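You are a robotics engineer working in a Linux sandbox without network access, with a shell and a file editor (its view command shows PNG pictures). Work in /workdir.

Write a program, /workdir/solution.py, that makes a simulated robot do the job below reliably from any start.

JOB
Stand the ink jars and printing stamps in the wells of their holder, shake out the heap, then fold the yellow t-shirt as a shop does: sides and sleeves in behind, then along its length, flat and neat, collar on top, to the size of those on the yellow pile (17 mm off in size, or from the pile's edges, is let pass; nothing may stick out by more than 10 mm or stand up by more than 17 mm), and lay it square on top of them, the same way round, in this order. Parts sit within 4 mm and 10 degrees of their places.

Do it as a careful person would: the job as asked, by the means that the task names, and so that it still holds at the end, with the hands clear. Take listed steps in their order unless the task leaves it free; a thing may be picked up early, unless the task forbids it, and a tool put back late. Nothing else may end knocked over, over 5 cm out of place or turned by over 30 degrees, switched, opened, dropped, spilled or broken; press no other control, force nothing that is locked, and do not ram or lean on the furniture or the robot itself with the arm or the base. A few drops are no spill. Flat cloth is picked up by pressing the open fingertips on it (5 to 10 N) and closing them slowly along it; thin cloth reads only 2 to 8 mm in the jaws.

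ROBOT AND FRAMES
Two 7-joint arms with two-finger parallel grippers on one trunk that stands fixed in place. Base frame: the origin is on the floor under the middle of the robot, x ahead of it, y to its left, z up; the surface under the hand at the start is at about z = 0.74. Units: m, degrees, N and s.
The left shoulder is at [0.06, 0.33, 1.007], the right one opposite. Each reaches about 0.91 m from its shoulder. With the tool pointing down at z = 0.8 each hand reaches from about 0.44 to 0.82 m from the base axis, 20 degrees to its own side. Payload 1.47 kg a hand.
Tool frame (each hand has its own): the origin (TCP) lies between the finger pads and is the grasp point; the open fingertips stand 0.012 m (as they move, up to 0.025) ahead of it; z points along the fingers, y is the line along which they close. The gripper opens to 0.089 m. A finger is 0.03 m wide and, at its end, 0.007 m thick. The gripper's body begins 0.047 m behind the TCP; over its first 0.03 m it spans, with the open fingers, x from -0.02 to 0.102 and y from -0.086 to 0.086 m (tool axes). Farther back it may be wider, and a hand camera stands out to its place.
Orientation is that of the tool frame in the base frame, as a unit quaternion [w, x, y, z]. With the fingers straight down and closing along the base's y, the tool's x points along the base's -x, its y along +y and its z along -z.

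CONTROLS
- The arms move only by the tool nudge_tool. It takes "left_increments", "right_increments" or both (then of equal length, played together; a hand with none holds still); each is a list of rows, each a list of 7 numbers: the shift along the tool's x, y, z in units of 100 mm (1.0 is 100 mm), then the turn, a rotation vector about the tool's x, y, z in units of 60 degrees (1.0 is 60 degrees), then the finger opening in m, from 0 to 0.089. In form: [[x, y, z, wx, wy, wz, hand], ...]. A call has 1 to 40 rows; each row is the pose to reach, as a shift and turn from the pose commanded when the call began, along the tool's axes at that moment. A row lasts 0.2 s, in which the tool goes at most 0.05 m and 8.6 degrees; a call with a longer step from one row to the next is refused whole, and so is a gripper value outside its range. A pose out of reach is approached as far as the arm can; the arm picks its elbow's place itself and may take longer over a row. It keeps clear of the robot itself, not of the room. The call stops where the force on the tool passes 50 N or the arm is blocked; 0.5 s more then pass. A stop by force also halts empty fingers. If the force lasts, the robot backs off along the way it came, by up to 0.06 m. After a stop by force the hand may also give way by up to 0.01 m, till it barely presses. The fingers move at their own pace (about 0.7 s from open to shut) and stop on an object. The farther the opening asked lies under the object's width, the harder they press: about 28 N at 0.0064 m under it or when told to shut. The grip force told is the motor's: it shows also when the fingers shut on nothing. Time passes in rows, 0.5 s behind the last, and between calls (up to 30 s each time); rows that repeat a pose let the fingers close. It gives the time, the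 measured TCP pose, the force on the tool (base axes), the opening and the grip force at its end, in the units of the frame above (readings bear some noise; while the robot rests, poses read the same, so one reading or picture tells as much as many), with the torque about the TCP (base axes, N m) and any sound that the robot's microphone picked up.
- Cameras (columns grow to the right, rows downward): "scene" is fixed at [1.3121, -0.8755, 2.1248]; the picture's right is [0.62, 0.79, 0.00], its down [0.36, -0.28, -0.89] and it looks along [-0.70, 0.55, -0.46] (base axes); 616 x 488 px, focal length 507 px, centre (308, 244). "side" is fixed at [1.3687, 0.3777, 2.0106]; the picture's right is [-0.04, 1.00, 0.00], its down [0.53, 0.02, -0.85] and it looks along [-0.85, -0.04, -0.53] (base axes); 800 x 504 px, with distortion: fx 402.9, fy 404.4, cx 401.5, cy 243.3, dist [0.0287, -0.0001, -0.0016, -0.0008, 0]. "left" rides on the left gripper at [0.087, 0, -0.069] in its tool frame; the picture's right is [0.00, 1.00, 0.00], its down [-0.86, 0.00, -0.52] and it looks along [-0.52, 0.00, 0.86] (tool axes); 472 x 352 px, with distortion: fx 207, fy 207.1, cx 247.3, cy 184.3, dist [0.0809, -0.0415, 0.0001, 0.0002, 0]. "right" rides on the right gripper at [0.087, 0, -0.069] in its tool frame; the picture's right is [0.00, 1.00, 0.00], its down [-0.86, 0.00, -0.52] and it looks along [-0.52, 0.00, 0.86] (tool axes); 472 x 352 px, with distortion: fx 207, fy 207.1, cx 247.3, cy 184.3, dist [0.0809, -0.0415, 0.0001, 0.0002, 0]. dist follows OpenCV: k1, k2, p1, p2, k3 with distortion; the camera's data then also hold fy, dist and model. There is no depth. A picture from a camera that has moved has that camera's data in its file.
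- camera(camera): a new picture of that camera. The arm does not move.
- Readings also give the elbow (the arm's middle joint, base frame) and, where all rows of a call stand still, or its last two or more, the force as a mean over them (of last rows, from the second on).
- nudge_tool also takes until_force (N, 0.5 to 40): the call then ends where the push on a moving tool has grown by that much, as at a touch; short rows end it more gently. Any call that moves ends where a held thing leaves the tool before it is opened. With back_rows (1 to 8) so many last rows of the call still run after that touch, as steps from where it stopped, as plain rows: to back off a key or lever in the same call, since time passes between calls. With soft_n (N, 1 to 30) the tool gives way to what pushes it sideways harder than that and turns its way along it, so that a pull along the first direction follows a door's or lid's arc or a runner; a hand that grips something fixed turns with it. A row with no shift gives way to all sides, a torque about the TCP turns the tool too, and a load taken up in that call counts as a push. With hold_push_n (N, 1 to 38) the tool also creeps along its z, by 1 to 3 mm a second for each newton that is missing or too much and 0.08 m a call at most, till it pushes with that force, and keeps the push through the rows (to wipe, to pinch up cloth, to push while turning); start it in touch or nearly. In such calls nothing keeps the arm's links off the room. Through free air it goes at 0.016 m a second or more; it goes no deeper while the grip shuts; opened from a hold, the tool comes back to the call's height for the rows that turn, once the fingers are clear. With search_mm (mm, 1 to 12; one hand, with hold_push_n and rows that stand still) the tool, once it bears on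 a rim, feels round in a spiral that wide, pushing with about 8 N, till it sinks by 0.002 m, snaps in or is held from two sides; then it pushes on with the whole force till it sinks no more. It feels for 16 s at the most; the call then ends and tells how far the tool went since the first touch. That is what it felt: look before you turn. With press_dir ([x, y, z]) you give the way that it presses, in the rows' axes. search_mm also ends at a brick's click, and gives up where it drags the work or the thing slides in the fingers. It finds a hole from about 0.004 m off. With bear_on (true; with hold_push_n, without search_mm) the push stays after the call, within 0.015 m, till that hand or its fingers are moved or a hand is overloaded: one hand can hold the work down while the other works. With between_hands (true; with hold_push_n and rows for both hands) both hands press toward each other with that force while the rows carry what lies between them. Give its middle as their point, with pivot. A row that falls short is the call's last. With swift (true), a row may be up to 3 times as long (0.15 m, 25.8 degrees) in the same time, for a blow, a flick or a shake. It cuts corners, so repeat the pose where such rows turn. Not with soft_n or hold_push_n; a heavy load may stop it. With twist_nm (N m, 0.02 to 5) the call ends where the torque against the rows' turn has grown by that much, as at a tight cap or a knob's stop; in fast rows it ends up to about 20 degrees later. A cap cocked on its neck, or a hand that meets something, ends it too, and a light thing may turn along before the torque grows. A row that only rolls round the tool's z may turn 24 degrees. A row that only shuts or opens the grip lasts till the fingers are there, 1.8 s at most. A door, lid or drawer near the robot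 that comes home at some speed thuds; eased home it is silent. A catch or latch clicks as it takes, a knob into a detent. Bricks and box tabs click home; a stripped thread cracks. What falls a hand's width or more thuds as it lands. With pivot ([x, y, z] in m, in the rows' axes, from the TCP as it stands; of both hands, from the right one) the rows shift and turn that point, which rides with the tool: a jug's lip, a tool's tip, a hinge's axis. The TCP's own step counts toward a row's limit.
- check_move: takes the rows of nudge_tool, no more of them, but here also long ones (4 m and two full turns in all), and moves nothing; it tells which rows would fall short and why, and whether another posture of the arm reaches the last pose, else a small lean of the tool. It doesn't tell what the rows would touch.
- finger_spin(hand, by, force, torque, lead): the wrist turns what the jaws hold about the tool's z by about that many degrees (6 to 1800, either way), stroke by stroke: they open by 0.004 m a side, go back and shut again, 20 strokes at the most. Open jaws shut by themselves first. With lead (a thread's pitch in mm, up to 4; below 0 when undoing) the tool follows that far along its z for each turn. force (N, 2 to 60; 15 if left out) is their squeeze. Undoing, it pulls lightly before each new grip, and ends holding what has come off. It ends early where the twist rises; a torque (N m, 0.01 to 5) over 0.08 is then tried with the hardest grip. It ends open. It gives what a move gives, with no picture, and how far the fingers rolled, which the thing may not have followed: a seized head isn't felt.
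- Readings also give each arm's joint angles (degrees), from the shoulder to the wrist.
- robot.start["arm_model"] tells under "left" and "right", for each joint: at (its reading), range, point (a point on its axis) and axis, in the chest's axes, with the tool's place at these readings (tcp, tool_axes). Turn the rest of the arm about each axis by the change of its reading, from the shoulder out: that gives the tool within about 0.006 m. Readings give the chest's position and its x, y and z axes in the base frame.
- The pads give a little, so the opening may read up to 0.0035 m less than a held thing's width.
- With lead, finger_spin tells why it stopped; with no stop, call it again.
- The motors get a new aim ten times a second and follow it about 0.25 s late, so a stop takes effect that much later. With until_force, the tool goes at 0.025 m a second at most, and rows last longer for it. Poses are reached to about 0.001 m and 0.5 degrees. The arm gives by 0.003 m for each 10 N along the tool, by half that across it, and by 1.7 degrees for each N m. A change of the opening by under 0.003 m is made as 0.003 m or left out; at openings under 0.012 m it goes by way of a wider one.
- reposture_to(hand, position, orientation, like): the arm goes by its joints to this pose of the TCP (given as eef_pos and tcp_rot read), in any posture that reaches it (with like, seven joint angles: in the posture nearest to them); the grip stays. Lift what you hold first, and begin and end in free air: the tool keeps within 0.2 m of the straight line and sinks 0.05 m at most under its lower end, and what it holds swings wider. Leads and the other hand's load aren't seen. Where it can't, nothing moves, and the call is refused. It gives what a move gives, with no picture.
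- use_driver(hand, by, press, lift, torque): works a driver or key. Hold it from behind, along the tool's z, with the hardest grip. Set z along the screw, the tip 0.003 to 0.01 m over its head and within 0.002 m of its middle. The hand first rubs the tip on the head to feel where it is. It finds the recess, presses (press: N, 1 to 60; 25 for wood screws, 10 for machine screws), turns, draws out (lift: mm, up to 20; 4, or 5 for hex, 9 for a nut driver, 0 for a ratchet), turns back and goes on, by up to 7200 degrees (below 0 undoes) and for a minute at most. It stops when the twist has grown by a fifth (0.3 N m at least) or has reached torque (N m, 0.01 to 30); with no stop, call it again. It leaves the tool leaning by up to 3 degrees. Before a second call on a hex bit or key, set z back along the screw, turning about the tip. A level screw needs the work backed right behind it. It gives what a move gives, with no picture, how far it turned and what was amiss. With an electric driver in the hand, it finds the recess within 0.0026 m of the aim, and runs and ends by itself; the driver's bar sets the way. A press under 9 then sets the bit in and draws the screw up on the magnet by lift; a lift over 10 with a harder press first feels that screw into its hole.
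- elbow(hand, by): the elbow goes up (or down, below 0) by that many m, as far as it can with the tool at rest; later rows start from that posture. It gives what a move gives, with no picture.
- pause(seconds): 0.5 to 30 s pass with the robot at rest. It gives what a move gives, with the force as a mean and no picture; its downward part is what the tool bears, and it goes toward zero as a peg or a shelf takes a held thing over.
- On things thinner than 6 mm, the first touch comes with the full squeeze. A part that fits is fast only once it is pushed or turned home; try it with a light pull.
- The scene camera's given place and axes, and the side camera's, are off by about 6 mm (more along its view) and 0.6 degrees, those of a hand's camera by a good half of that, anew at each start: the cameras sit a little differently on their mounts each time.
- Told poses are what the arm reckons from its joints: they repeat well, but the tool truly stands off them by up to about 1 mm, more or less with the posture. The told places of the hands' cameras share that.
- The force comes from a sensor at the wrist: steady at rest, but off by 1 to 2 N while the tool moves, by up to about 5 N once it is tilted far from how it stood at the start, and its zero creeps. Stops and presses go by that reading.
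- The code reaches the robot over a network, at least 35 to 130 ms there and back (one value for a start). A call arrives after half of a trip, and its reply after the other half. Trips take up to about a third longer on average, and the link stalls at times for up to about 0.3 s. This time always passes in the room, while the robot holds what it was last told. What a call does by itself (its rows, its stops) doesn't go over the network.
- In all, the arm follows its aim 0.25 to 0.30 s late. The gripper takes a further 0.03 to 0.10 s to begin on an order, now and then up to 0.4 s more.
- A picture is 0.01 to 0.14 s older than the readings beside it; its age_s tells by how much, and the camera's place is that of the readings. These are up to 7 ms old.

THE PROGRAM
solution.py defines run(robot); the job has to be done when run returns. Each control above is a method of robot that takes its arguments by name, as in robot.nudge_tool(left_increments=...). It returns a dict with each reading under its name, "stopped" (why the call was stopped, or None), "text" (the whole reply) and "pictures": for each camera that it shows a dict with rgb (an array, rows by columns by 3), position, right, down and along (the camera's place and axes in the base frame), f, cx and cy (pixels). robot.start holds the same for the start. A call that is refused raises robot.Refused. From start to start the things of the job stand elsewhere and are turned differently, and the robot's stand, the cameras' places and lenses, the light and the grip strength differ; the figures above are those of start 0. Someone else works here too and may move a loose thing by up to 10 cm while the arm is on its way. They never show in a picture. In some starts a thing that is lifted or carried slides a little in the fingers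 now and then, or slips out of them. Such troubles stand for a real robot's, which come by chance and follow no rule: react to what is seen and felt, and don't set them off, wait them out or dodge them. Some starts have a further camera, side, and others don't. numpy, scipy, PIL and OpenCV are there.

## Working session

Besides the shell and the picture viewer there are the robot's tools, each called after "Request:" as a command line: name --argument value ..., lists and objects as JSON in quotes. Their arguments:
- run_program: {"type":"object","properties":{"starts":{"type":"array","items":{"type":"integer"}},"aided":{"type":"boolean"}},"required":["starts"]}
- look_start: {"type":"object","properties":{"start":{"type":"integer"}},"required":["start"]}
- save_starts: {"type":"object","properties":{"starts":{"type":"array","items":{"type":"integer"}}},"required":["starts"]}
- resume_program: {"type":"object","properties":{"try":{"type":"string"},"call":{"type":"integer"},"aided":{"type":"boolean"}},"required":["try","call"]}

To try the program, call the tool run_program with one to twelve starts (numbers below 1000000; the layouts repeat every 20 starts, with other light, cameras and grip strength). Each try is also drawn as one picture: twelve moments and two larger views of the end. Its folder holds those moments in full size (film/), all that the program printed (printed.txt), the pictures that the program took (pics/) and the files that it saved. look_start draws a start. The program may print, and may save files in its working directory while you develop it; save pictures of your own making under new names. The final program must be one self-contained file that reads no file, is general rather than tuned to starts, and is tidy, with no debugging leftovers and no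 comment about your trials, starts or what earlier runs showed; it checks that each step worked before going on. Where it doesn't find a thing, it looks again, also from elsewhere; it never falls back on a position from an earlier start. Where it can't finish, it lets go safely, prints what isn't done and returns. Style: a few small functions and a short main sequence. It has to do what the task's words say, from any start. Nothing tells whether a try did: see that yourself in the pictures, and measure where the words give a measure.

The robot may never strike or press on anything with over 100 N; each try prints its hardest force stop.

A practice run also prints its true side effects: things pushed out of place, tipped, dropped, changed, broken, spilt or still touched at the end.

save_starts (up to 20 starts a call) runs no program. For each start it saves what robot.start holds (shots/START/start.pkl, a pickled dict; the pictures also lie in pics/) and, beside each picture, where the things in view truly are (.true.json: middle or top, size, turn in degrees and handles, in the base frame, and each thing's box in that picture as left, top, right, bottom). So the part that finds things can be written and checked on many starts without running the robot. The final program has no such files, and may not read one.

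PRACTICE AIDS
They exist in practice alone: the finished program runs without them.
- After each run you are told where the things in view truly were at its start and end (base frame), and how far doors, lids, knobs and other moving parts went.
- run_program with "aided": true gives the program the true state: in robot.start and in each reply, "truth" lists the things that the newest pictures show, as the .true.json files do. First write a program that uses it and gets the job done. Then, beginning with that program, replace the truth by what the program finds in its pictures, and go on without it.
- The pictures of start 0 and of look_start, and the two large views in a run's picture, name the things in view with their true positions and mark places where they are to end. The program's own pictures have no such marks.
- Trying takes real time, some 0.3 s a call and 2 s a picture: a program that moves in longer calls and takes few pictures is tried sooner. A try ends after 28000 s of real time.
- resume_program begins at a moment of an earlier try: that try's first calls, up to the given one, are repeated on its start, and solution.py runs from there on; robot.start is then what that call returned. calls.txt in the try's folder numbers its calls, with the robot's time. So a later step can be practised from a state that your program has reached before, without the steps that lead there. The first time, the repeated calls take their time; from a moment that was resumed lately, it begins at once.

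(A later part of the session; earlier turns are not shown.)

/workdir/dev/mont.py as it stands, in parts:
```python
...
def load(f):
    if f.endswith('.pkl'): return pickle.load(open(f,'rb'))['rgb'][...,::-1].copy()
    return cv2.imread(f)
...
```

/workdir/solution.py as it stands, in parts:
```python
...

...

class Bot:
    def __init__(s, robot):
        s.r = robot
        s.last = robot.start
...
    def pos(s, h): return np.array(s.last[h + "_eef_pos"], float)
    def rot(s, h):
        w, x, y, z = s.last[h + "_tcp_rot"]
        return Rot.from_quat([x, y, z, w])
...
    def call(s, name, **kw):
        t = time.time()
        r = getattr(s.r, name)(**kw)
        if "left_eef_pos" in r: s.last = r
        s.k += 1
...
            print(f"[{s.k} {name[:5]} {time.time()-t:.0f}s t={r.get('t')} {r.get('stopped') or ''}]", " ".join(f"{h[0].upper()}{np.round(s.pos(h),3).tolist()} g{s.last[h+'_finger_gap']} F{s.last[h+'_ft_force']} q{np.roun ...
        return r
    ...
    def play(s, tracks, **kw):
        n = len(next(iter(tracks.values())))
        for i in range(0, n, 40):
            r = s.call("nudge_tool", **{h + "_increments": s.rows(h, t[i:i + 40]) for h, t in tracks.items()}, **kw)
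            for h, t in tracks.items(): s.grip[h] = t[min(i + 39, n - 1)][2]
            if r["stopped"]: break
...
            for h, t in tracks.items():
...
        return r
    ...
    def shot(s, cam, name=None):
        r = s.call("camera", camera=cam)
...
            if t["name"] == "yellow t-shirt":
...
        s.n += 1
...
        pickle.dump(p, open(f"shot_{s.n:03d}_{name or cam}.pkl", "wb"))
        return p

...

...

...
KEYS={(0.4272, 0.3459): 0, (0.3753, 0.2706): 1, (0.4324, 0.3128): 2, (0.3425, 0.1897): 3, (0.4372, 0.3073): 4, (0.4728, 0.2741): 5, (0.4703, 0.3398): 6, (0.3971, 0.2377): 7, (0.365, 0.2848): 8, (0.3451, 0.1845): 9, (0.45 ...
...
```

```bash
cd /workdir; ls . dev runs
cat > dev/base.py <<'EOF'
import time, pickle
import numpy as np, cv2
from scipy.spatial.transform import Rotation as Rot

TABLE = 0.74
HANDS = ("left", "right")
SHOULDER = {"left": np.array([0.06, 0.33]), "right": np.array([0.06, -0.33])}
SIGN = {"left": 1, "right": -1}

def unit(v): return np.asarray(v, float) / np.linalg.norm(v)
def heading(v): return float(np.degrees(np.arctan2(v[1], v[0])))
def ray(deg): return np.array([np.cos(np.radians(deg)), np.sin(np.radians(deg))])
def at(xy, z): return np.array([xy[0], xy[1], z], float)
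def wrap(a, span=360): return (a + span / 2) % span - span / 2

def tool(yaw, lean=(0, 0)):
    """Fingers down, camera towards heading `yaw`; the fingers swing by `lean` (degrees along x, y)."""
    return Rot.from_rotvec([lean[1], -lean[0], 0], degrees=True) * Rot.from_euler("z", yaw, degrees=True) * Rot.from_quat([1, 0, 0, 0])

def auto_lean(h, p):
    d = np.asarray(p[:2]) - SHOULDER[h]; r = np.linalg.norm(d)
    for t in range(0, 80, 1):
        c, s_ = np.cos(np.radians(t)), np.sin(np.radians(t))
        if np.hypot(r - 0.246 * s_ - 0.076 * c, p[2] + 0.246 * c - 0.076 * s_ - 1.007) < 0.615: break
    return d / r * t

def jaw_yaw(h, xy, close):
    """Camera heading for jaws closing along heading `close`, nearest to facing outwards."""
    az = heading(np.asarray(xy[:2]) - SHOULDER[h])
    return az + wrap(close + 90 - az, 180)

class Bot:
    def __init__(s, robot):
        s.r = robot
        s.last = robot.start
        s.grip = {h: (0.0 if s.last[h + "_grip_force"] > 5 else min(0.089, s.last[h + "_finger_gap"])) for h in HANDS}
        s.n = 0; s.k = 0; s.truth = None
    def pos(s, h): return np.array(s.last[h + "_eef_pos"], float)
    def rot(s, h):
        w, x, y, z = s.last[h + "_tcp_rot"]
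        return Rot.from_quat([x, y, z, w])
    def state(s, h):
        R = s.rot(h); z = R.apply([0, 0, 1]); n = np.hypot(z[0], z[1])
        lean = z[:2] / max(n, 1e-9) * np.degrees(np.arctan2(n, -z[2]))
        yaw = heading((Rot.from_rotvec([lean[1], -lean[0], 0], degrees=True).inv() * R).apply([1, 0, 0]))
        az = heading(s.pos(h)[:2] - SHOULDER[h]) + 0 * SIGN[h]
        j7 = s.last[h + "_joint angles"][6]
        guess = az + SIGN[h] * j7
        return s.pos(h), guess + wrap(yaw - guess), lean, s.grip[h]
    def call(s, name, **kw):
        t = time.time()
        r = getattr(s.r, name)(**kw)
        if "left_eef_pos" in r: s.last = r
        s.k += 1
        hs = [h for h in HANDS if h + "_increments" in kw or kw.get("hand") == h]
        if name != "camera":
            print(f"[{s.k} {name[:5]} {time.time()-t:.0f}s t={r.get('t')} {r.get('stopped') or ''}]", " ".join(f"{h[0].upper()}{np.round(s.pos(h),3).tolist()} g{s.last[h+'_finger_gap']} F{s.last[h+'_ft_force']} q{np.round(s.last[h+'_joint angles']).astype(int).tolist()}".replace(", ", ",") for h in hs), flush=True)
        return r
    def rows(s, h, poses):
        p0, r0 = s.pos(h), s.rot(h).inv()
        return [[*map(float, r0.apply(p - p0) * 10), *map(float, (r0 * r).as_rotvec(degrees=True) / 60), float(g)] for p, r, g in poses]
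    def play(s, tracks, **kw):
        n = len(next(iter(tracks.values())))
        for i in range(0, n, 40):
            r = s.call("nudge_tool", **{h + "_increments": s.rows(h, t[i:i + 40]) for h, t in tracks.items()}, **kw)
            for h, t in tracks.items(): s.grip[h] = t[min(i + 39, n - 1)][2]
            if r["stopped"]: break
        if not r["stopped"] and not kw:
            for h, t in tracks.items():
                e = np.linalg.norm(t[-1][0] - s.pos(h)); a = np.degrees((t[-1][1].inv() * s.rot(h)).magnitude())
                if e > 0.006 or a > 3: print("   SHORT", h, round(e, 3), round(a), t[-1][0].round(3))
        return r
    def path(s, legs, step=0.045, turn=8.0):
        cur = {h: s.state(h) for leg in legs for h in leg if h in HANDS}
        tracks = {h: [] for h in cur}
        for leg in legs:
            goal = {}
            for h in cur:
                g = leg.get(h, {})
                p = np.array(g.get("p", cur[h][0]), float)
                lean = np.array(g["lean"], float) if "lean" in g else auto_lean(h, p) if "p" in g else cur[h][2]
                goal[h] = (p, g.get("yaw", cur[h][1]), lean, g.get("grip", cur[h][3]))
            n = leg.get("rows", 1)
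            for h in cur:
                ang = np.hypot(goal[h][1] - cur[h][1], np.linalg.norm(goal[h][2] - cur[h][2]))
                n = max(n, int(np.ceil(max(np.linalg.norm(goal[h][0] - cur[h][0]) / leg.get("step", step), ang / turn))))
            for h in cur:
                for k in range(1, n + 1):
                    p, yaw, lean, g = (a + (b - a) * k / n for a, b in zip(cur[h], goal[h]))
                    tracks[h].append((p, tool(yaw, lean), g if leg.get("ramp") else goal[h][3]))
            cur = goal
        return tracks
    def go(s, *legs, step=0.045, turn=8.0, **kw):
        return s.play(s.path(legs, step, turn), **kw)
    def shot(s, cam, name=None):
        r = s.call("camera", camera=cam)
        p = dict(r["pictures"][cam])
        for t in r.get("truth", []):
            if t["name"] == "yellow t-shirt":
                s.truth = p["truth"] = t
                print("   truth", name, t["own_corners"], t["neck"], t["lies_open"], t["top_z"])
            if t["name"].startswith("folded") and t["centre"][2] > 0.76: s.pile = t
        s.n += 1
        p["state"] = {k: v for k, v in s.last.items() if k not in ("pictures", "text", "arm_model", "truth")}
        pickle.dump(p, open(f"shot_{s.n:03d}_{name or cam}.pkl", "wb"))
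        return p

def project(pic, P):
    d = np.asarray(P, float) - pic["position"]
    z = np.maximum(d @ pic["along"], 1e-3); x = d @ pic["right"] / z; y = d @ pic["down"] / z
    k = pic.get("dist", np.zeros(5)); r2 = np.minimum(x * x + y * y, 2.4)
    f = 1 + k[0] * r2 + k[1] * r2 ** 2 + k[4] * r2 ** 3
    return np.stack([pic["cx"] + pic["f"] * (x * f + 2 * k[2] * x * y + k[3] * (r2 + 2 * x * x)),
                     pic["cy"] + pic.get("fy", pic["f"]) * (y * f + k[2] * (r2 + 2 * y * y) + 2 * k[3] * x * y)], -1)

def ortho(pic, z=TABLE + 0.003, x=(0.15, 0.9), y=(-0.7, 0.2), res=0.002):
    X, Y = np.meshgrid(np.arange(x[0], x[1], res), np.arange(y[0], y[1], res), indexing="ij")
    uv = project(pic, np.stack([X, Y, np.full_like(X, z)], -1)).astype(np.float32)
    return cv2.remap(pic["rgb"], uv[..., 0], uv[..., 1], cv2.INTER_CUBIC)

PARK = {"left": dict(p=[0.36, 0.22, 1.05], yaw=0, lean=(0, 0), grip=0.089), "right": dict(p=[0.42, -0.5, 1.05], yaw=0, lean=(0, 0), grip=0.089)}
VIEW = dict(p=[0.42, -0.22, 1.27], yaw=0, lean=(25, 0), grip=0.089)

def look(b, name, **other):
    b.go(dict(right=VIEW, **other))
    return b.shot("right", name)

def pinch(b, spots, width=0.04, push=7):
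    """spots: hand -> (xy, closing heading)."""
    P = {h: dict(yaw=jaw_yaw(h, xy, c), grip=width, lean=auto_lean(h, at(xy, 0.77))) for h, (xy, c) in spots.items()}
    b.go({h: dict(P[h], p=at(spots[h][0], 0.88)) for h in spots}, {h: dict(P[h], p=at(spots[h][0], 0.785)) for h in spots})
    for h in spots:
        b.go({h: dict(P[h], p=at(spots[h][0], 0.75))}, step=0.004, until_force=4)
    b.go({**{h: {} for h in spots}, "rows": 2}, {**{h: dict(grip=0.0) for h in spots}, "rows": 6, "ramp": True}, {**{h: {} for h in spots}, "rows": 2}, hold_push_n=push)
EOF
cat > dev/mk.py <<'EOF'
import sys, pickle
K={tuple(pickle.load(open(f'/workdir/shots/{i}/start.pkl','rb'))['left_eef_pos'][:2]):i for i in range(20)}
src=''.join(open(f).read()+'\n' for f in ['/workdir/dev/base.py']+sys.argv[1:])
src+=f"\nKEYS={K}\ndef start_no(robot):\n    p=robot.start['left_eef_pos']\n    return KEYS[min(KEYS,key=lambda k:abs(k[0]-p[0])+abs(k[1]-p[1]))]\n"
compile(src,'s','exec'); open('/workdir/solution.py','w').write(src)
EOF
cat > dev/omont.py <<'EOF'
import sys, glob, os
sys.path.insert(0,'/workdir/dev')
from base import *
# omont out scale rundir...  : one row per run, ortho of each shot
out,sc=sys.argv[1],float(sys.argv[2]); pat=os.environ.get('PAT','shot*')
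rows=[]
for d in sys.argv[3:]:
    T=[]
    for f in sorted(glob.glob(d+'/'+pat+'.pkl')):
        p=pickle.load(open(f,'rb'))
        if p['along'][2]<-0.75 and 'raw' not in f:
            im=ortho(p)[...,::-1].copy()
            if 'truth' in p:
                t=p['truth']
                for q,c in zip(t['own_corners']+[t['neck']],[(0,0,255),(255,0,255),(255,0,0),(255,255,0),(255,255,255)]):
                    cv2.circle(im,(int((q[1]+0.7)/.002),int((q[0]-.15)/.002)),4,c,1)
        else: im=cv2.resize(p['rgb'][...,::-1],(450,375))
        im=cv2.resize(im,None,fx=sc,fy=sc,interpolation=cv2.INTER_AREA)
        cv2.putText(im,d.split('_')[-1]+' '+os.path.basename(f)[5:-4],(3,12),0,0.42,(255,255,255),1); T.append(im)
    if T: rows.append(np.hstack(T))
W=max(r.shape[1] for r in rows)
cv2.imwrite(out,np.vstack([cv2.copyMakeBorder(r,0,0,0,W-r.shape[1],0) for r in rows]))
EOF
cat > dev/e1.py <<'EOF'
def lay1(b, h, a, e, top):
    b.go({h: dict(p=at(b.pos(h), 0.95))}, {h: dict(p=at(a, top), yaw=heading(np.array(a) - SHOULDER[h]))}, {h: {}, "rows": 3})
    if h == "right": b.shot("left", "hang")
    b.go({h: dict(p=at(e, 0.80))}, {h: dict(grip=0.05), "rows": 3}, {h: dict(p=at(e, 0.92))}, step=0.04)

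def run(robot):
    b = Bot(robot); n = start_no(robot)
    b.go({"left": dict(p=[0.42, 0.22, 1.05], yaw=-80, lean=(0, -75))}, {"right": dict(p=[0.33, -0.14, 0.92], yaw=0, grip=0.05)})
    b.go({"right": dict(p=[0.33, -0.14, 0.83])}, {"right": dict(grip=0.0), "rows": 4})
    lay1(b, "right", (0.55, -0.3), (0.35, -0.1), 1.1)
    look(b, "first")
    C = np.array(b.truth["own_corners"]); c = np.array(b.truth["centre"])
    pair = (0, 1) if n % 2 == 0 else (2, 3)
    i = max(pair, key=lambda i: np.linalg.norm(C[i, :2] - c[:2]))
    d = unit(c[:2] - C[i, :2])
    pinch(b, {"right": (C[i, :2] + d * 0.02, heading(d) + (90 if n % 4 >= 2 else 0))}, width=0.04)
    b.shot("right", "raw")
    lay1(b, "right", (0.62, -0.45), (0.28, -0.02), 1.36)
    look(b, "second")
    C = np.array(b.truth["own_corners"]); c = np.array(b.truth["centre"])
    i, j = sorted(pair, key=lambda i: -C[i, 1])
    pinch(b, {"right": (C[j, :2] + unit(c[:2] - C[j, :2]) * 0.02, heading(c[:2] - C[j, :2]))})
    b.go({"right": dict(p=at(b.pos("right"), 0.82))}, {"right": dict(p=[0.36, -0.36, 0.82])})
    b.shot("left", "raw")
    C = np.array(b.truth["own_corners"]); c = np.array(b.truth["centre"])
    pinch(b, {"left": (C[i, :2] + unit(c[:2] - C[i, :2]) * 0.02, heading(c[:2] - C[i, :2]))})
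    w = 0.14 if pair == (0, 1) else 0.20
    def both(x, z): return {"left": dict(p=[x, -0.2 + w, z]), "right": dict(p=[x, -0.2 - w, z])}
    b.go({h: dict(p=at(b.pos(h), 0.9)) for h in HANDS}, both(0.45, 1.25), {"left": {}, "rows": 3})
    b.shot("scene", "raw"); b.shot("side", "raw")
    b.go(both(0.70, 1.22), both(0.70, 1.15), both(0.28, 0.79), {h: dict(grip=0.05) for h in HANDS} | {"rows": 3}, both(0.28, 0.92), step=0.04)
    look(b, "third", left=PARK["left"])
    print("done")
EOF
python3 dev/mk.py dev/e1.py
```

```text
.:
dev
pics
runs
shots
solution.py
start0
v

dev:
base.py
kin.py
mont.py

runs:
002_start0
003_start0
004_start1
004_start2
004_start3
004_start4
004_start5
004_start6
```

Request:
run_program --starts '[0,1,2,3,7,8]' --aided true

```text
start 0: the program ran to its end; ended at 85 s after 30 calls; force stops 1, the hardest at 50 N; side effects: none; picture: runs/005_start0/film.png
truly, at the start (base frame, m): fabric ink jar middle [0.315, 0.128, 0.775], turned -90.0 degrees; fabric ink jar middle [0.383, 0.14, 0.775], turned -90.0 degrees; fabric ink jar middle [0.451, 0.128, 0.775], turned -90.0 degrees; printing stamp middle [0.516, 0.133, 0.767], turned -90.0 degrees; printing stamp middle [0.572, 0.133, 0.767], turned -90.0 degrees; yellow t-shirt middle [0.323, -0.133, 0.772], its own corners (two of the hem, then the upper outer ends) [[0.244, -0.138, 0.741], [0.316, -0.129, 0.741], [0.372, -0.231, 0.741], [0.268, -0.056, 0.741]], the middle of its top edge [0.407, -0.155, 0.745], 21% lying open; ink holder middle [0.44, 0.246, 0.757], turned -90.0 degrees; ink board middle [0.44, 0.188, 0.748], turned -90.0 degrees
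truly, at the end (base frame, m): fabric ink jar middle [0.315, 0.128, 0.775], turned -90.0 degrees; fabric ink jar middle [0.383, 0.14, 0.775], turned -90.0 degrees; fabric ink jar middle [0.451, 0.128, 0.775], turned -90.0 degrees; printing stamp middle [0.516, 0.133, 0.767], turned -90.0 degrees; printing stamp middle [0.572, 0.133, 0.767], turned -90.0 degrees; yellow t-shirt middle [0.48, -0.362, 0.754], its own corners (two of the hem, then the upper outer ends) [[0.305, -0.301, 0.747], [0.463, -0.31, 0.741], [0.597, -0.355, 0.741], [0.535, -0.321, 0.784]], the middle of its top edge [0.632, -0.398, 0.76], 32% lying open; ink holder middle [0.44, 0.246, 0.757], turned -90.0 degrees; ink board middle [0.44, 0.188, 0.748], turned -90.0 degrees
dge 5s t=49.0 ] R[0.42,-0.22,1.27] g0.0889 F[-0.4,0.3,-0.3] q[10,-29,8,102,-4,83,17]
   truth second [[0.277, 0.01, 0.773], [0.264, -0.029, 0.756], [0.499, -0.126, 0.741], [0.346, -0.071, 0.796]] [0.426, -0.16, 0.769] 0.3 0.82
[17 nudge 10s t=52.7 ] R[0.277,-0.042,0.786] g0.0395 F[-0.4,0.2,0.6] q[28,1,25,151,0,28,8]
[18 nudge 40s t=54.3 stopped in row 5 (right hand): the force on the tool changed by as much as was asked; the commanded pose now lies on the row's line, as far along as the tool got] R[0.278,-0.042,0.776] g0.0395 F[-0.6,0.0,3.3] q[28,3,25,151,-2,26,9]
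[19 nudge 130s t=61.9 ] R[0.279,-0.04,0.774] g0.0046 F[-1.2,1.5,6.9] q[28,4,25,151,-3,25,10]
[20 nudge 24s t=64.6 ] R[0.359,-0.362,0.818] g0.0046 F[-0.2,0.4,-0.2] q[3,-17,-10,162,-5,35,-48]
   truth raw [[0.351, -0.31, 0.781], [0.298, -0.305, 0.759], [0.448, -0.086, 0.741], [0.36, -0.254, 0.79]] [0.447, -0.188, 0.768] 0.3 0.808
[22 nudge 26s t=67.9 ] L[0.367,-0.273,0.886] g0.0403 F[-0.1,5.4,1.9] q[78,45,-25,69,20,66,14]
   SHORT left 0.104 3 [ 0.363 -0.294  0.785]
[23 nudge 10s t=69.0 stopped in row 3 (left hand): the force on the tool changed by as much as was asked (hand on the other arm); the commanded pose now lies on the row's line, as far along as the tool got] L[0.366,-0.274,0.885] g0.0403 F[0.1,2.0,-0.6] q[78,46,-25,68,20,66,14]
[24 nudge 33s t=72.8 ] L[0.367,-0.275,0.869] g0.0 F[0.9,5.2,3.4] q[78,46,-24,70,21,64,13]
[25 nudge 11s t=74.2 stopped in row 3 (right hand): the force on the tool passed its limit at 50 N (the readings are from after the stop); the commanded pose is now the measured one] L[0.369,-0.274,0.89] g0.0 F[-0.3,-0.3,-0.3] q[77,46,-24,66,20,68,14] R[0.358,-0.365,0.865] g0.0046 F[-0.4,-0.4,-1.0] q[10,-27,-18,160,-10,46,-46]
   truth raw [[0.367, -0.323, 0.807], [0.307, -0.329, 0.761], [0.433, -0.088, 0.741], [0.361, -0.27, 0.79]] [0.442, -0.197, 0.767] 0.3 0.854
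   truth raw [[0.367, -0.323, 0.808], [0.307, -0.329, 0.761], [0.433, -0.088, 0.741], [0.361, -0.27, 0.791]] [0.442, -0.197, 0.767] 0.3 0.855
[28 nudge 92s t=82.6 ] L[0.28,-0.06,0.922] g0.05 F[-0.3,-0.2,0.0] q[88,-1,-27,126,-1,55,22] R[0.28,-0.339,0.92] g0.0497 F[-0.1,-0.1,-0.2] q[10,-54,-11,165,-10,68,-39]
[29 nudge 3s t=85.1 ] L[0.36,0.22,1.05] g0.0889 F[-0.3,0.0,-0.2] q[65,-39,-33,131,-20,84,41] R[0.421,-0.221,1.269] g0.0889 F[-0.4,0.1,-0.4] q[0,-30,13,102,1,83,14]
   truth third [[0.305, -0.301, 0.747], [0.463, -0.31, 0.741], [0.597, -0.355, 0.741], [0.535, -0.321, 0.784]] [0.632, -0.398, 0.76] 0.32 0.787
done

start 1: the program ran to its end; ended at 85 s after 30 calls; force stops 0; side effects: none; picture: runs/005_start1/film.png
truly, at the start (base frame, m): fabric ink jar middle [0.315, 0.128, 0.775], turned -90.0 degrees; fabric ink jar middle [0.383, 0.14, 0.775], turned -90.0 degrees; fabric ink jar middle [0.451, 0.128, 0.775], turned -90.0 degrees; printing stamp middle [0.516, 0.133, 0.767], turned -90.0 degrees; printing stamp middle [0.572, 0.133, 0.767], turned -90.0 degrees; yellow t-shirt middle [0.323, -0.133, 0.772], its own corners (two of the hem, then the upper outer ends) [[0.244, -0.138, 0.741], [0.316, -0.129, 0.741], [0.372, -0.231, 0.741], [0.268, -0.056, 0.741]], the middle of its top edge [0.407, -0.155, 0.745], 21% lying open; ink holder middle [0.44, 0.246, 0.757], turned -90.0 degrees; ink board middle [0.44, 0.188, 0.748], turned -90.0 degrees
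truly, at the end (base frame, m): fabric ink jar middle [0.315, 0.128, 0.775], turned -90.0 degrees; fabric ink jar middle [0.383, 0.14, 0.775], turned -90.0 degrees; fabric ink jar middle [0.451, 0.128, 0.775], turned -90.0 degrees; printing stamp middle [0.516, 0.133, 0.767], turned -90.0 degrees; printing stamp middle [0.572, 0.133, 0.767], turned -90.0 degrees; yellow t-shirt middle [0.341, -0.285, 0.752], its own corners (two of the hem, then the upper outer ends) [[0.466, -0.437, 0.759], [0.439, -0.305, 0.763], [0.238, -0.116, 0.76], [0.438, -0.369, 0.741]], the middle of its top edge [0.35, -0.161, 0.742], 52% lying open; ink holder middle [0.44, 0.246, 0.757], turned -90.0 degrees; ink board middle [0.44, 0.188, 0.748], turned -90.0 degrees
] g0.0495 F[-0.1,0.1,-0.2] q[24,-17,30,140,10,54,59]
[15 nudge 4s t=47.4 ] R[0.423,-0.219,1.27] g0.0887 F[0.4,0.4,-0.1] q[15,-28,5,101,-6,84,19]
   truth second [[0.643, -0.319, 0.742], [0.522, -0.232, 0.742], [0.282, -0.013, 0.763], [0.515, -0.264, 0.741]] [0.363, -0.175, 0.742] 0.34 0.788
[17 nudge 16s t=50.4 ] R[0.504,-0.249,0.785] g0.0395 F[0.2,0.3,0.8] q[20,15,-9,133,4,32,-34]
[18 nudge 26s t=51.9 stopped in row 5 (right hand): the force on the tool changed by as much as was asked; the commanded pose now lies on the row's line, as far along as the tool got] R[0.505,-0.248,0.778] g0.0395 F[0.1,0.0,2.9] q[19,16,-9,133,5,31,-35]
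[19 nudge 71s t=55.7 ] R[0.505,-0.248,0.776] g0.0025 F[0.4,-0.4,6.5] q[20,16,-9,133,4,31,-34]
[20 nudge 18s t=57.5 ] R[0.359,-0.361,0.816] g0.0025 F[0.3,0.3,-0.1] q[9,-17,-17,162,-8,34,-42]
   truth raw [[0.505, -0.416, 0.759], [0.457, -0.327, 0.742], [0.307, -0.06, 0.766], [0.43, -0.357, 0.741]] [0.323, -0.218, 0.742] 0.29 0.806
[22 nudge 67s t=61.9 ] L[0.314,-0.079,0.785] g0.04 F[-0.3,0.0,0.1] q[52,19,6,126,-3,35,80]
[23 nudge 34s t=63.8 stopped in row 7 (left hand): the force on the tool changed by as much as was asked; the commanded pose now lies on the row's line, as far along as the tool got] L[0.314,-0.079,0.769] g0.0405 F[0.1,-0.1,2.5] q[52,21,6,126,-4,33,81]
[24 nudge 95s t=71.8 ] L[0.315,-0.08,0.769] g0.0075 F[0.5,-1.6,6.8] q[52,21,6,126,-4,32,81]
[25 nudge 32s t=75.4 ] L[0.446,-0.011,1.246] g0.004 F[-0.4,-18.7,-0.3] q[40,10,2,60,0,100,61] R[0.451,-0.39,1.25] g0.0025 F[0.3,19.0,-0.5] q[9,-5,-16,74,0,111,-50]
   SHORT left 0.012 1 [0.45 0.   1.25]
   SHORT right 0.011 1 [ 0.45 -0.4   1.25]
   truth raw [[0.504, -0.368, 1.064], [0.478, -0.266, 1.051], [0.449, -0.012, 1.221], [0.399, -0.348, 1.006]] [0.397, -0.126, 1.071] 0.22 1.239
   truth raw [[0.505, -0.369, 1.064], [0.478, -0.266, 1.051], [0.449, -0.012, 1.221], [0.401, -0.349, 1.006]] [0.396, -0.127, 1.072] 0.22 1.239
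[28 nudge 63s t=82.5 ] L[0.284,0.012,0.92] g0.0505 F[0.1,-0.1,-0.2] q[47,-12,8,137,1,55,74] R[0.279,-0.415,0.92] g0.0505 F[0.5,0.4,-0.3] q[-3,-51,-16,163,-15,67,-49]
   SHORT left 0.013 1 [0.28 0.   0.92]
   SHORT right 0.015 1 [ 0.28 -0.4   0.92]
[29 nudge 3s t=85.1 ] L[0.36,0.22,1.051] g0.0887 F[0.1,0.0,-0.6] q[41,-33,-16,132,-9,80,30] R[0.422,-0.221,1.27] g0.0887 F[0.3,0.5,-0.6] q[-6,-31,16,102,4,84,11]
   truth third [[0.466, -0.437, 0.759], [0.439, -0.305, 0.763], [0.238, -0.116, 0.76], [0.438, -0.369, 0.741]] [0.35, -0.161, 0.742] 0.52 0.783
done

start 2: the program ran to its end; ended at 90 s after 30 calls; force stops 0; side effects: none; picture: runs/005_start2/film.png
truly, at the start (base frame, m): fabric ink jar middle [0.315, 0.128, 0.775], turned -90.0 degrees; fabric ink jar middle [0.383, 0.14, 0.775], turned -90.0 degrees; fabric ink jar middle [0.451, 0.128, 0.775], turned -90.0 degrees; printing stamp middle [0.516, 0.133, 0.767], turned -90.0 degrees; printing stamp middle [0.572, 0.133, 0.767], turned -90.0 degrees; yellow t-shirt middle [0.317, -0.151, 0.772], its own corners (two of the hem, then the upper outer ends) [[0.396, -0.147, 0.741], [0.324, -0.156, 0.741], [0.268, -0.053, 0.741], [0.372, -0.228, 0.741]], the middle of its top edge [0.233, -0.129, 0.745], 21% lying open; ink holder middle [0.44, 0.246, 0.757], turned -90.0 degrees; ink board middle [0.44, 0.188, 0.748], turned -90.0 degrees
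truly, at the end (base frame, m): fabric ink jar middle [0.315, 0.128, 0.775], turned -90.0 degrees; fabric ink jar middle [0.383, 0.14, 0.775], turned -90.0 degrees; fabric ink jar middle [0.451, 0.128, 0.775], turned -90.0 degrees; printing stamp middle [0.516, 0.133, 0.767], turned -90.0 degrees; printing stamp middle [0.572, 0.133, 0.767], turned -90.0 degrees; yellow t-shirt middle [0.381, -0.032, 0.76], its own corners (two of the hem, then the upper outer ends) [[0.286, -0.046, 0.773], [0.43, -0.118, 0.748], [0.579, 0.016, 0.745], [0.338, -0.095, 0.745]], the middle of its top edge [0.388, -0.04, 0.753], 29% lying open; ink holder middle [0.44, 0.246, 0.757], turned -90.0 degrees; ink board middle [0.44, 0.188, 0.748], turned -90.0 degrees
]] [0.647, -0.494, 1.142] 0.13 1.373
[14 nudge 74s t=49.2 ] R[0.281,-0.021,0.919] g0.0496 F[0.1,-0.1,-0.1] q[20,-17,33,140,11,54,58]
[15 nudge 7s t=51.9 ] R[0.423,-0.219,1.271] g0.0887 F[0.1,0.1,-0.1] q[14,-28,6,101,-6,84,18]
   truth second [[0.297, -0.033, 0.784], [0.468, -0.212, 0.78], [0.434, -0.249, 0.747], [0.385, -0.088, 0.764]] [0.363, -0.175, 0.781] 0.27 0.803
[17 nudge 8s t=55.0 ] R[0.454,-0.198,0.784] g0.04 F[0.1,0.2,0.4] q[23,9,-4,141,1,30,-37]
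[18 nudge 40s t=56.9 stopped in row 6 (right hand): the force on the tool changed by as much as was asked; the commanded pose now lies on the row's line, as far along as the tool got] R[0.454,-0.199,0.77] g0.04 F[-0.4,0.0,2.2] q[23,12,-4,141,2,27,-38]
[19 nudge 123s t=64.5 ] R[0.454,-0.198,0.769] g0.0075 F[-0.7,1.2,7.3] q[22,12,-4,141,3,27,-38]
[20 nudge 20s t=66.7 ] R[0.358,-0.36,0.818] g0.0072 F[-0.2,0.4,-0.1] q[9,-18,-16,162,-9,35,-54]
   truth raw [[0.376, -0.152, 0.784], [0.356, -0.367, 0.798], [0.322, -0.399, 0.748], [0.395, -0.255, 0.766]] [0.31, -0.295, 0.783] 0.25 0.812
[22 nudge 33s t=70.6 ] L[0.368,-0.17,0.785] g0.0397 F[0.0,0.2,1.4] q[64,36,-6,99,5,46,33]
[23 nudge 15s t=72.0 stopped in row 4 (left hand): the force on the tool changed by as much as was asked; the commanded pose now lies on the row's line, as far along as the tool got] L[0.369,-0.171,0.78] g0.04 F[0.3,0.1,3.3] q[64,36,-6,98,5,46,33]
[24 nudge 55s t=75.9 ] L[0.37,-0.171,0.779] g0.0067 F[1.0,1.7,6.5] q[64,36,-6,99,5,45,34]
[25 nudge 52s t=79.0 stopped in row 13 (right hand): the held thing left the tool; the commanded pose is now the measured one] L[0.452,-0.061,1.244] g0.0064 F[0.3,-0.3,-1.9] q[52,11,-9,62,2,91,22] R[0.45,-0.34,1.249] g0.0 F[-0.1,0.2,-0.1] q[12,-7,-11,76,-1,110,-55]
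   truth raw [[0.46, -0.065, 1.218], [0.413, -0.193, 1.006], [0.413, -0.009, 0.856], [0.501, -0.096, 1.164]] [0.389, -0.104, 1.056] 0.12 1.249
   truth raw [[0.46, -0.066, 1.217], [0.392, -0.204, 1.021], [0.402, -0.079, 0.857], [0.5, -0.099, 1.164]] [0.384, -0.116, 1.061] 0.12 1.248
[28 nudge 70s t=86.4 ] L[0.28,-0.06,0.92] g0.0496 F[0.3,0.1,-0.2] q[63,-1,-2,126,0,55,39] R[0.28,-0.34,0.919] g0.0496 F[-0.2,0.3,-0.2] q[7,-54,-9,166,-8,68,-50]
[29 nudge 4s t=89.6 ] L[0.361,0.219,1.049] g0.0884 F[0.2,0.3,0.1] q[46,-34,-20,132,-11,80,31] R[0.421,-0.219,1.269] g0.0884 F[-0.2,0.1,-0.1] q[-5,-31,16,102,4,83,11]
   truth third [[0.286, -0.046, 0.773], [0.43, -0.118, 0.748], [0.579, 0.016, 0.745], [0.338, -0.095, 0.745]] [0.388, -0.04, 0.753] 0.29 0.817
done

start 3: the program ran to its end; ended at 88 s after 30 calls; force stops 0; side effects: none; picture: runs/005_start3/film.png
truly, at the start (base frame, m): fabric ink jar middle [0.315, 0.128, 0.775], turned -90.0 degrees; fabric ink jar middle [0.383, 0.14, 0.775], turned -90.0 degrees; fabric ink jar middle [0.451, 0.128, 0.775], turned -90.0 degrees; printing stamp middle [0.516, 0.133, 0.767], turned -90.0 degrees; printing stamp middle [0.572, 0.133, 0.767], turned -90.0 degrees; yellow t-shirt middle [0.323, -0.133, 0.772], its own corners (two of the hem, then the upper outer ends) [[0.244, -0.138, 0.741], [0.316, -0.129, 0.741], [0.372, -0.231, 0.741], [0.268, -0.056, 0.741]], the middle of its top edge [0.407, -0.155, 0.745], 21% lying open; ink board middle [0.44, 0.188, 0.748], turned -90.0 degrees; ink holder middle [0.44, 0.246, 0.757], turned -90.0 degrees
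truly, at the end (base frame, m): fabric ink jar middle [0.315, 0.128, 0.775], turned -90.0 degrees; fabric ink jar middle [0.383, 0.14, 0.775], turned -90.0 degrees; fabric ink jar middle [0.451, 0.128, 0.775], turned -90.0 degrees; printing stamp middle [0.516, 0.133, 0.767], turned -90.0 degrees; printing stamp middle [0.572, 0.133, 0.767], turned -90.0 degrees; yellow t-shirt middle [0.369, -0.219, 0.746], its own corners (two of the hem, then the upper outer ends) [[0.564, -0.381, 0.751], [0.565, -0.083, 0.747], [0.279, 0.011, 0.759], [0.295, -0.423, 0.757]], the middle of its top edge [0.361, -0.211, 0.746], 71% lying open; ink holder middle [0.44, 0.246, 0.757], turned -90.0 degrees; ink board middle [0.44, 0.188, 0.748], turned -90.0 degrees
 truth hang [[0.549, -0.395, 0.855], [0.591, -0.485, 1.006], [0.651, -0.456, 1.362], [0.644, -0.466, 0.872]] [0.688, -0.39, 1.107] 0.1 1.362
[14 nudge 70s t=47.0 ] R[0.28,-0.02,0.921] g0.0496 F[0.5,0.2,-0.2] q[15,-18,38,139,13,56,56]
[15 nudge 3s t=49.7 ] R[0.421,-0.22,1.27] g0.0887 F[0.2,0.1,-0.3] q[8,-29,8,102,-3,83,16]
   truth second [[0.484, -0.26, 0.742], [0.393, -0.264, 0.742], [0.293, -0.02, 0.775], [0.485, -0.379, 0.745]] [0.46, -0.148, 0.748] 0.34 0.783
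[17 nudge 9s t=53.0 ] R[0.476,-0.363,0.786] g0.0401 F[-0.2,0.0,0.0] q[7,10,-11,140,3,31,-30]
[18 nudge 18s t=54.9 stopped in row 6 (right hand): the force on the tool changed by as much as was asked; the commanded pose now lies on the row's line, as far along as the tool got] R[0.477,-0.362,0.77] g0.0405 F[0.1,0.3,1.8] q[7,12,-10,140,5,28,-31]
[19 nudge 128s t=62.5 ] R[0.478,-0.361,0.77] g0.0068 F[0.1,0.9,6.5] q[6,12,-10,140,5,28,-32]
[20 nudge 30s t=64.2 ] R[0.358,-0.36,0.816] g0.0061 F[-0.1,0.1,-0.5] q[5,-17,-12,162,-7,34,-24]
   truth raw [[0.483, -0.272, 0.741], [0.38, -0.268, 0.742], [0.281, 0.02, 0.756], [0.36, -0.363, 0.787]] [0.448, -0.179, 0.765] 0.36 0.811
[22 nudge 68s t=68.8 ] L[0.289,0.002,0.785] g0.0395 F[0.2,0.0,0.4] q[27,8,27,143,-8,30,84]
[23 nudge 23s t=70.7 stopped in row 7 (left hand): the force on the tool changed by as much as was asked; the commanded pose now lies on the row's line, as far along as the tool got] L[0.29,0.001,0.767] g0.0395 F[0.0,0.5,1.7] q[28,11,26,143,-11,27,87]
[24 nudge 36s t=74.5 ] L[0.29,0.0,0.767] g0.0036 F[0.2,-0.3,8.4] q[28,11,26,143,-11,26,86]
[25 nudge 31s t=78.2 ] L[0.451,-0.001,1.246] g0.0036 F[-0.1,-0.2,-0.3] q[22,10,23,61,-5,100,67] R[0.451,-0.4,1.249] g0.0061 F[-0.1,0.5,-0.3] q[4,-5,-13,74,-1,111,-33]
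   truth raw [[0.441, -0.377, 0.915], [0.407, -0.087, 0.906], [0.451, -0.003, 1.226], [0.452, -0.403, 1.22]] [0.486, -0.211, 1.137] 0.22 1.244
   truth raw [[0.441, -0.377, 0.914], [0.416, -0.086, 0.905], [0.451, -0.003, 1.226], [0.452, -0.403, 1.22]] [0.49, -0.212, 1.138] 0.22 1.244
[28 nudge 61s t=85.4 ] L[0.28,0.0,0.92] g0.05 F[0.5,-0.1,0.4] q[28,-12,27,136,7,55,75] R[0.28,-0.401,0.92] g0.0496 F[0.2,-0.2,-0.1] q[-4,-51,-12,164,-11,67,-32]
[29 nudge 4s t=88.0 ] L[0.36,0.221,1.05] g0.0887 F[0.2,0.0,0.0] q[21,-32,-1,132,0,79,20] R[0.421,-0.222,1.27] g0.0887 F[0.2,-0.3,-0.3] q[-4,-31,15,102,3,83,12]
   truth third [[0.564, -0.381, 0.751], [0.565, -0.083, 0.747], [0.279, 0.011, 0.759], [0.295, -0.423, 0.757]] [0.361, -0.211, 0.746] 0.71 0.781
done

start 7: the program ran to its end; ended at 89 s after 30 calls; force stops 0; side effects: none; picture: runs/005_start7/film.png
truly, at the start (base frame, m): fabric ink jar middle [0.315, 0.128, 0.775], turned -90.0 degrees; fabric ink jar middle [0.383, 0.14, 0.775], turned -90.0 degrees; fabric ink jar middle [0.451, 0.128, 0.775], turned -90.0 degrees; printing stamp middle [0.516, 0.133, 0.767], turned -90.0 degrees; printing stamp middle [0.572, 0.133, 0.767], turned -90.0 degrees; yellow t-shirt middle [0.317, -0.151, 0.772], its own corners (two of the hem, then the upper outer ends) [[0.396, -0.147, 0.741], [0.324, -0.156, 0.741], [0.268, -0.053, 0.741], [0.372, -0.228, 0.741]], the middle of its top edge [0.233, -0.129, 0.745], 21% lying open; ink holder middle [0.44, 0.246, 0.757], turned -90.0 degrees; ink board middle [0.44, 0.188, 0.748], turned -90.0 degrees
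truly, at the end (base frame, m): fabric ink jar middle [0.315, 0.128, 0.775], turned -90.0 degrees; fabric ink jar middle [0.383, 0.14, 0.775], turned -90.0 degrees; fabric ink jar middle [0.451, 0.128, 0.775], turned -90.0 degrees; printing stamp middle [0.516, 0.133, 0.767], turned -90.0 degrees; printing stamp middle [0.572, 0.133, 0.767], turned -90.0 degrees; yellow t-shirt middle [0.284, -0.228, 0.75], its own corners (two of the hem, then the upper outer ends) [[0.48, -0.187, 0.753], [0.312, -0.409, 0.742], [0.29, -0.427, 0.766], [0.248, 0.008, 0.753]], the middle of its top edge [0.351, -0.191, 0.746], 50% lying open; ink holder middle [0.44, 0.246, 0.757], turned -90.0 degrees; ink board middle [0.44, 0.188, 0.748], turned -90.0 degrees
, 1.06], [0.606, -0.373, 0.91], [0.608, -0.416, 0.929], [0.642, -0.456, 1.354]] [0.658, -0.483, 1.129] 0.12 1.365
[14 nudge 84s t=45.6 ] R[0.281,-0.02,0.92] g0.0504 F[-0.2,-0.1,0.5] q[14,-18,39,139,14,55,56]
[15 nudge 14s t=48.2 ] R[0.421,-0.218,1.27] g0.0888 F[-0.3,0.4,0.4] q[8,-29,9,101,-3,84,16]
   truth second [[0.397, -0.237, 0.767], [0.502, -0.267, 0.742], [0.496, -0.302, 0.757], [0.295, -0.009, 0.77]] [0.368, -0.183, 0.769] 0.34 0.801
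[17 nudge 7s t=51.3 ] R[0.483,-0.289,0.785] g0.0395 F[-0.3,0.2,-0.1] q[11,11,-6,138,1,31,-36]
[18 nudge 29s t=53.2 stopped in row 7 (right hand): the force on the tool changed by as much as was asked; the commanded pose now lies on the row's line, as far along as the tool got] R[0.484,-0.288,0.768] g0.0395 F[-0.5,-0.4,2.3] q[11,14,-5,138,2,28,-37]
[19 nudge 132s t=61.6 ] R[0.483,-0.287,0.768] g0.0081 F[-0.5,1.1,6.5] q[11,13,-5,138,3,28,-37]
[20 nudge 47s t=64.3 ] R[0.36,-0.36,0.817] g0.0053 F[0.0,0.4,0.1] q[4,-16,-11,162,-5,34,-43]
   truth raw [[0.321, -0.297, 0.761], [0.385, -0.357, 0.781], [0.363, -0.36, 0.802], [0.375, -0.051, 0.765]] [0.331, -0.237, 0.766] 0.31 0.813
[22 nudge 43s t=68.2 ] L[0.372,-0.071,0.785] g0.04 F[-0.3,0.1,0.1] q[69,24,-17,119,11,38,35]
[23 nudge 22s t=70.0 stopped in row 6 (left hand): the force on the tool changed by as much as was asked; the commanded pose now lies on the row's line, as far along as the tool got] L[0.373,-0.071,0.771] g0.04 F[-0.1,0.1,2.0] q[68,26,-16,119,12,36,34]
[24 nudge 57s t=74.0 ] L[0.373,-0.072,0.769] g0.0045 F[0.0,-0.1,7.0] q[68,26,-16,120,12,35,34]
[25 nudge 64s t=77.6 ] L[0.449,-0.003,1.246] g0.0045 F[0.1,-2.6,-0.4] q[58,10,-21,61,4,100,29] R[0.45,-0.398,1.25] g0.0053 F[-0.4,3.2,-0.2] q[4,-5,-12,74,-1,111,-50]
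   truth raw [[0.477, -0.199, 1.008], [0.473, -0.394, 1.215], [0.452, -0.397, 1.236], [0.453, -0.005, 1.217]] [0.473, -0.179, 1.146] 0.25 1.246
   truth raw [[0.479, -0.199, 1.008], [0.473, -0.394, 1.215], [0.452, -0.397, 1.236], [0.453, -0.005, 1.217]] [0.473, -0.18, 1.146] 0.25 1.246
[28 nudge 81s t=85.8 ] L[0.279,0.0,0.921] g0.0496 F[-0.2,0.2,-0.2] q[74,-11,-17,136,-4,55,50] R[0.279,-0.404,0.919] g0.0501 F[-0.1,0.0,-0.1] q[-6,-50,-11,164,-10,66,-50]
[29 nudge 3s t=88.5 ] L[0.36,0.22,1.05] g0.0885 F[-0.3,0.0,-0.1] q[59,-37,-29,132,-17,82,38] R[0.42,-0.219,1.27] g0.0888 F[-0.2,0.1,0.2] q[-11,-32,19,102,7,84,8]
   truth third [[0.48, -0.187, 0.753], [0.312, -0.409, 0.742], [0.29, -0.427, 0.766], [0.248, 0.008, 0.753]] [0.351, -0.191, 0.746] 0.5 0.778
done

start 8: the program ran to its end; ended at 94 s after 30 calls; force stops 0; side effects: none; picture: runs/005_start8/film.png
truly, at the start (base frame, m): fabric ink jar middle [0.315, 0.128, 0.775], turned -90.0 degrees; fabric ink jar middle [0.383, 0.14, 0.775], turned -90.0 degrees; fabric ink jar middle [0.451, 0.128, 0.775], turned -90.0 degrees; printing stamp middle [0.516, 0.133, 0.767], turned -90.0 degrees; printing stamp middle [0.572, 0.133, 0.767], turned -90.0 degrees; yellow t-shirt middle [0.317, -0.151, 0.772], its own corners (two of the hem, then the upper outer ends) [[0.396, -0.147, 0.741], [0.324, -0.156, 0.741], [0.268, -0.053, 0.741], [0.372, -0.228, 0.741]], the middle of its top edge [0.233, -0.129, 0.745], 21% lying open; ink holder middle [0.44, 0.246, 0.757], turned -90.0 degrees; ink board middle [0.44, 0.188, 0.748], turned -90.0 degrees
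truly, at the end (base frame, m): fabric ink jar middle [0.315, 0.128, 0.775], turned -90.0 degrees; fabric ink jar middle [0.383, 0.14, 0.775], turned -90.0 degrees; fabric ink jar middle [0.451, 0.128, 0.775], turned -90.0 degrees; printing stamp middle [0.516, 0.133, 0.767], turned -90.0 degrees; printing stamp middle [0.572, 0.133, 0.767], turned -90.0 degrees; yellow t-shirt middle [0.325, -0.194, 0.761], its own corners (two of the hem, then the upper outer ends) [[0.302, -0.071, 0.767], [0.278, -0.318, 0.756], [0.353, -0.367, 0.747], [0.312, -0.134, 0.764]], the middle of its top edge [0.384, -0.204, 0.742], 24% lying open; ink holder middle [0.44, 0.246, 0.757], turned -90.0 degrees; ink board middle [0.44, 0.188, 0.748], turned -90.0 degrees
.455, 1.339], [0.66, -0.477, 1.092], [0.636, -0.425, 0.999], [0.656, -0.499, 1.22]] [0.602, -0.453, 1.152] 0.1 1.369
[14 nudge 85s t=48.2 ] R[0.279,-0.02,0.921] g0.05 F[0.1,0.0,0.0] q[30,-16,24,140,8,55,61]
[15 nudge 9s t=50.9 ] R[0.421,-0.218,1.271] g0.0887 F[-0.1,0.3,-0.1] q[23,-28,0,101,-9,84,22]
   truth second [[0.291, -0.026, 0.763], [0.438, -0.216, 0.763], [0.455, -0.242, 0.741], [0.312, -0.138, 0.777]] [0.317, -0.15, 0.743] 0.32 0.798
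[17 nudge 7s t=54.0 ] R[0.426,-0.202,0.786] g0.0401 F[0.0,-0.2,0.4] q[31,5,-12,146,2,29,-20]
[18 nudge 24s t=55.8 stopped in row 6 (right hand): the force on the tool changed by as much as was asked; the commanded pose now lies on the row's line, as far along as the tool got] R[0.427,-0.201,0.772] g0.0405 F[0.2,-0.2,2.5] q[31,8,-11,146,4,26,-21]
[19 nudge 150s t=64.2 ] R[0.427,-0.2,0.771] g0.0071 F[-1.3,1.9,7.0] q[31,8,-11,146,3,26,-20]
[20 nudge 36s t=66.8 ] R[0.36,-0.361,0.817] g0.0061 F[0.1,0.0,0.0] q[16,-17,-24,161,-12,35,-34]
   truth raw [[0.352, -0.138, 0.76], [0.366, -0.36, 0.79], [0.387, -0.377, 0.742], [0.3, -0.239, 0.782]] [0.299, -0.249, 0.744] 0.29 0.811
[22 nudge 28s t=70.9 ] L[0.353,-0.158,0.785] g0.0394 F[-0.2,-0.2,0.5] q[84,36,-28,103,23,46,46]
[23 nudge 16s t=72.5 stopped in row 5 (left hand): the force on the tool changed by as much as was asked; the commanded pose now lies on the row's line, as far along as the tool got] L[0.353,-0.159,0.777] g0.0394 F[-0.6,0.3,2.3] q[83,37,-27,103,23,45,46]
[24 nudge 110s t=80.3 ] L[0.354,-0.159,0.775] g0.0068 F[-0.3,0.8,7.0] q[83,37,-27,103,23,45,46]
[25 nudge 54s t=83.9 ] L[0.447,-0.061,1.247] g0.0065 F[-0.7,-5.0,-0.4] q[78,12,-41,63,10,91,42] R[0.45,-0.337,1.251] g0.0065 F[0.1,4.4,0.1] q[18,-6,-16,76,-2,111,-37]
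   truth raw [[0.453, -0.068, 1.209], [0.455, -0.336, 1.223], [0.49, -0.346, 1.166], [0.451, -0.126, 1.165]] [0.407, -0.2, 1.058] 0.22 1.245
   truth raw [[0.453, -0.068, 1.208], [0.455, -0.336, 1.223], [0.491, -0.345, 1.166], [0.451, -0.126, 1.165]] [0.405, -0.2, 1.058] 0.22 1.245
[28 nudge 67s t=91.1 ] L[0.282,-0.059,0.919] g0.0503 F[-0.6,0.4,0.0] q[97,-1,-36,127,-1,54,63] R[0.28,-0.344,0.919] g0.05 F[0.2,0.0,0.6] q[10,-54,-13,165,-11,69,-30]
[29 nudge 3s t=94.3 ] L[0.361,0.22,1.05] g0.0887 F[-0.3,0.0,-0.2] q[79,-45,-40,130,-27,88,49] R[0.42,-0.222,1.269] g0.0887 F[0.1,0.1,0.4] q[6,-30,10,102,-2,84,15]
   truth third [[0.302, -0.071, 0.767], [0.278, -0.318, 0.756], [0.353, -0.367, 0.747], [0.312, -0.134, 0.764]] [0.384, -0.204, 0.742] 0.24 0.796
done
```

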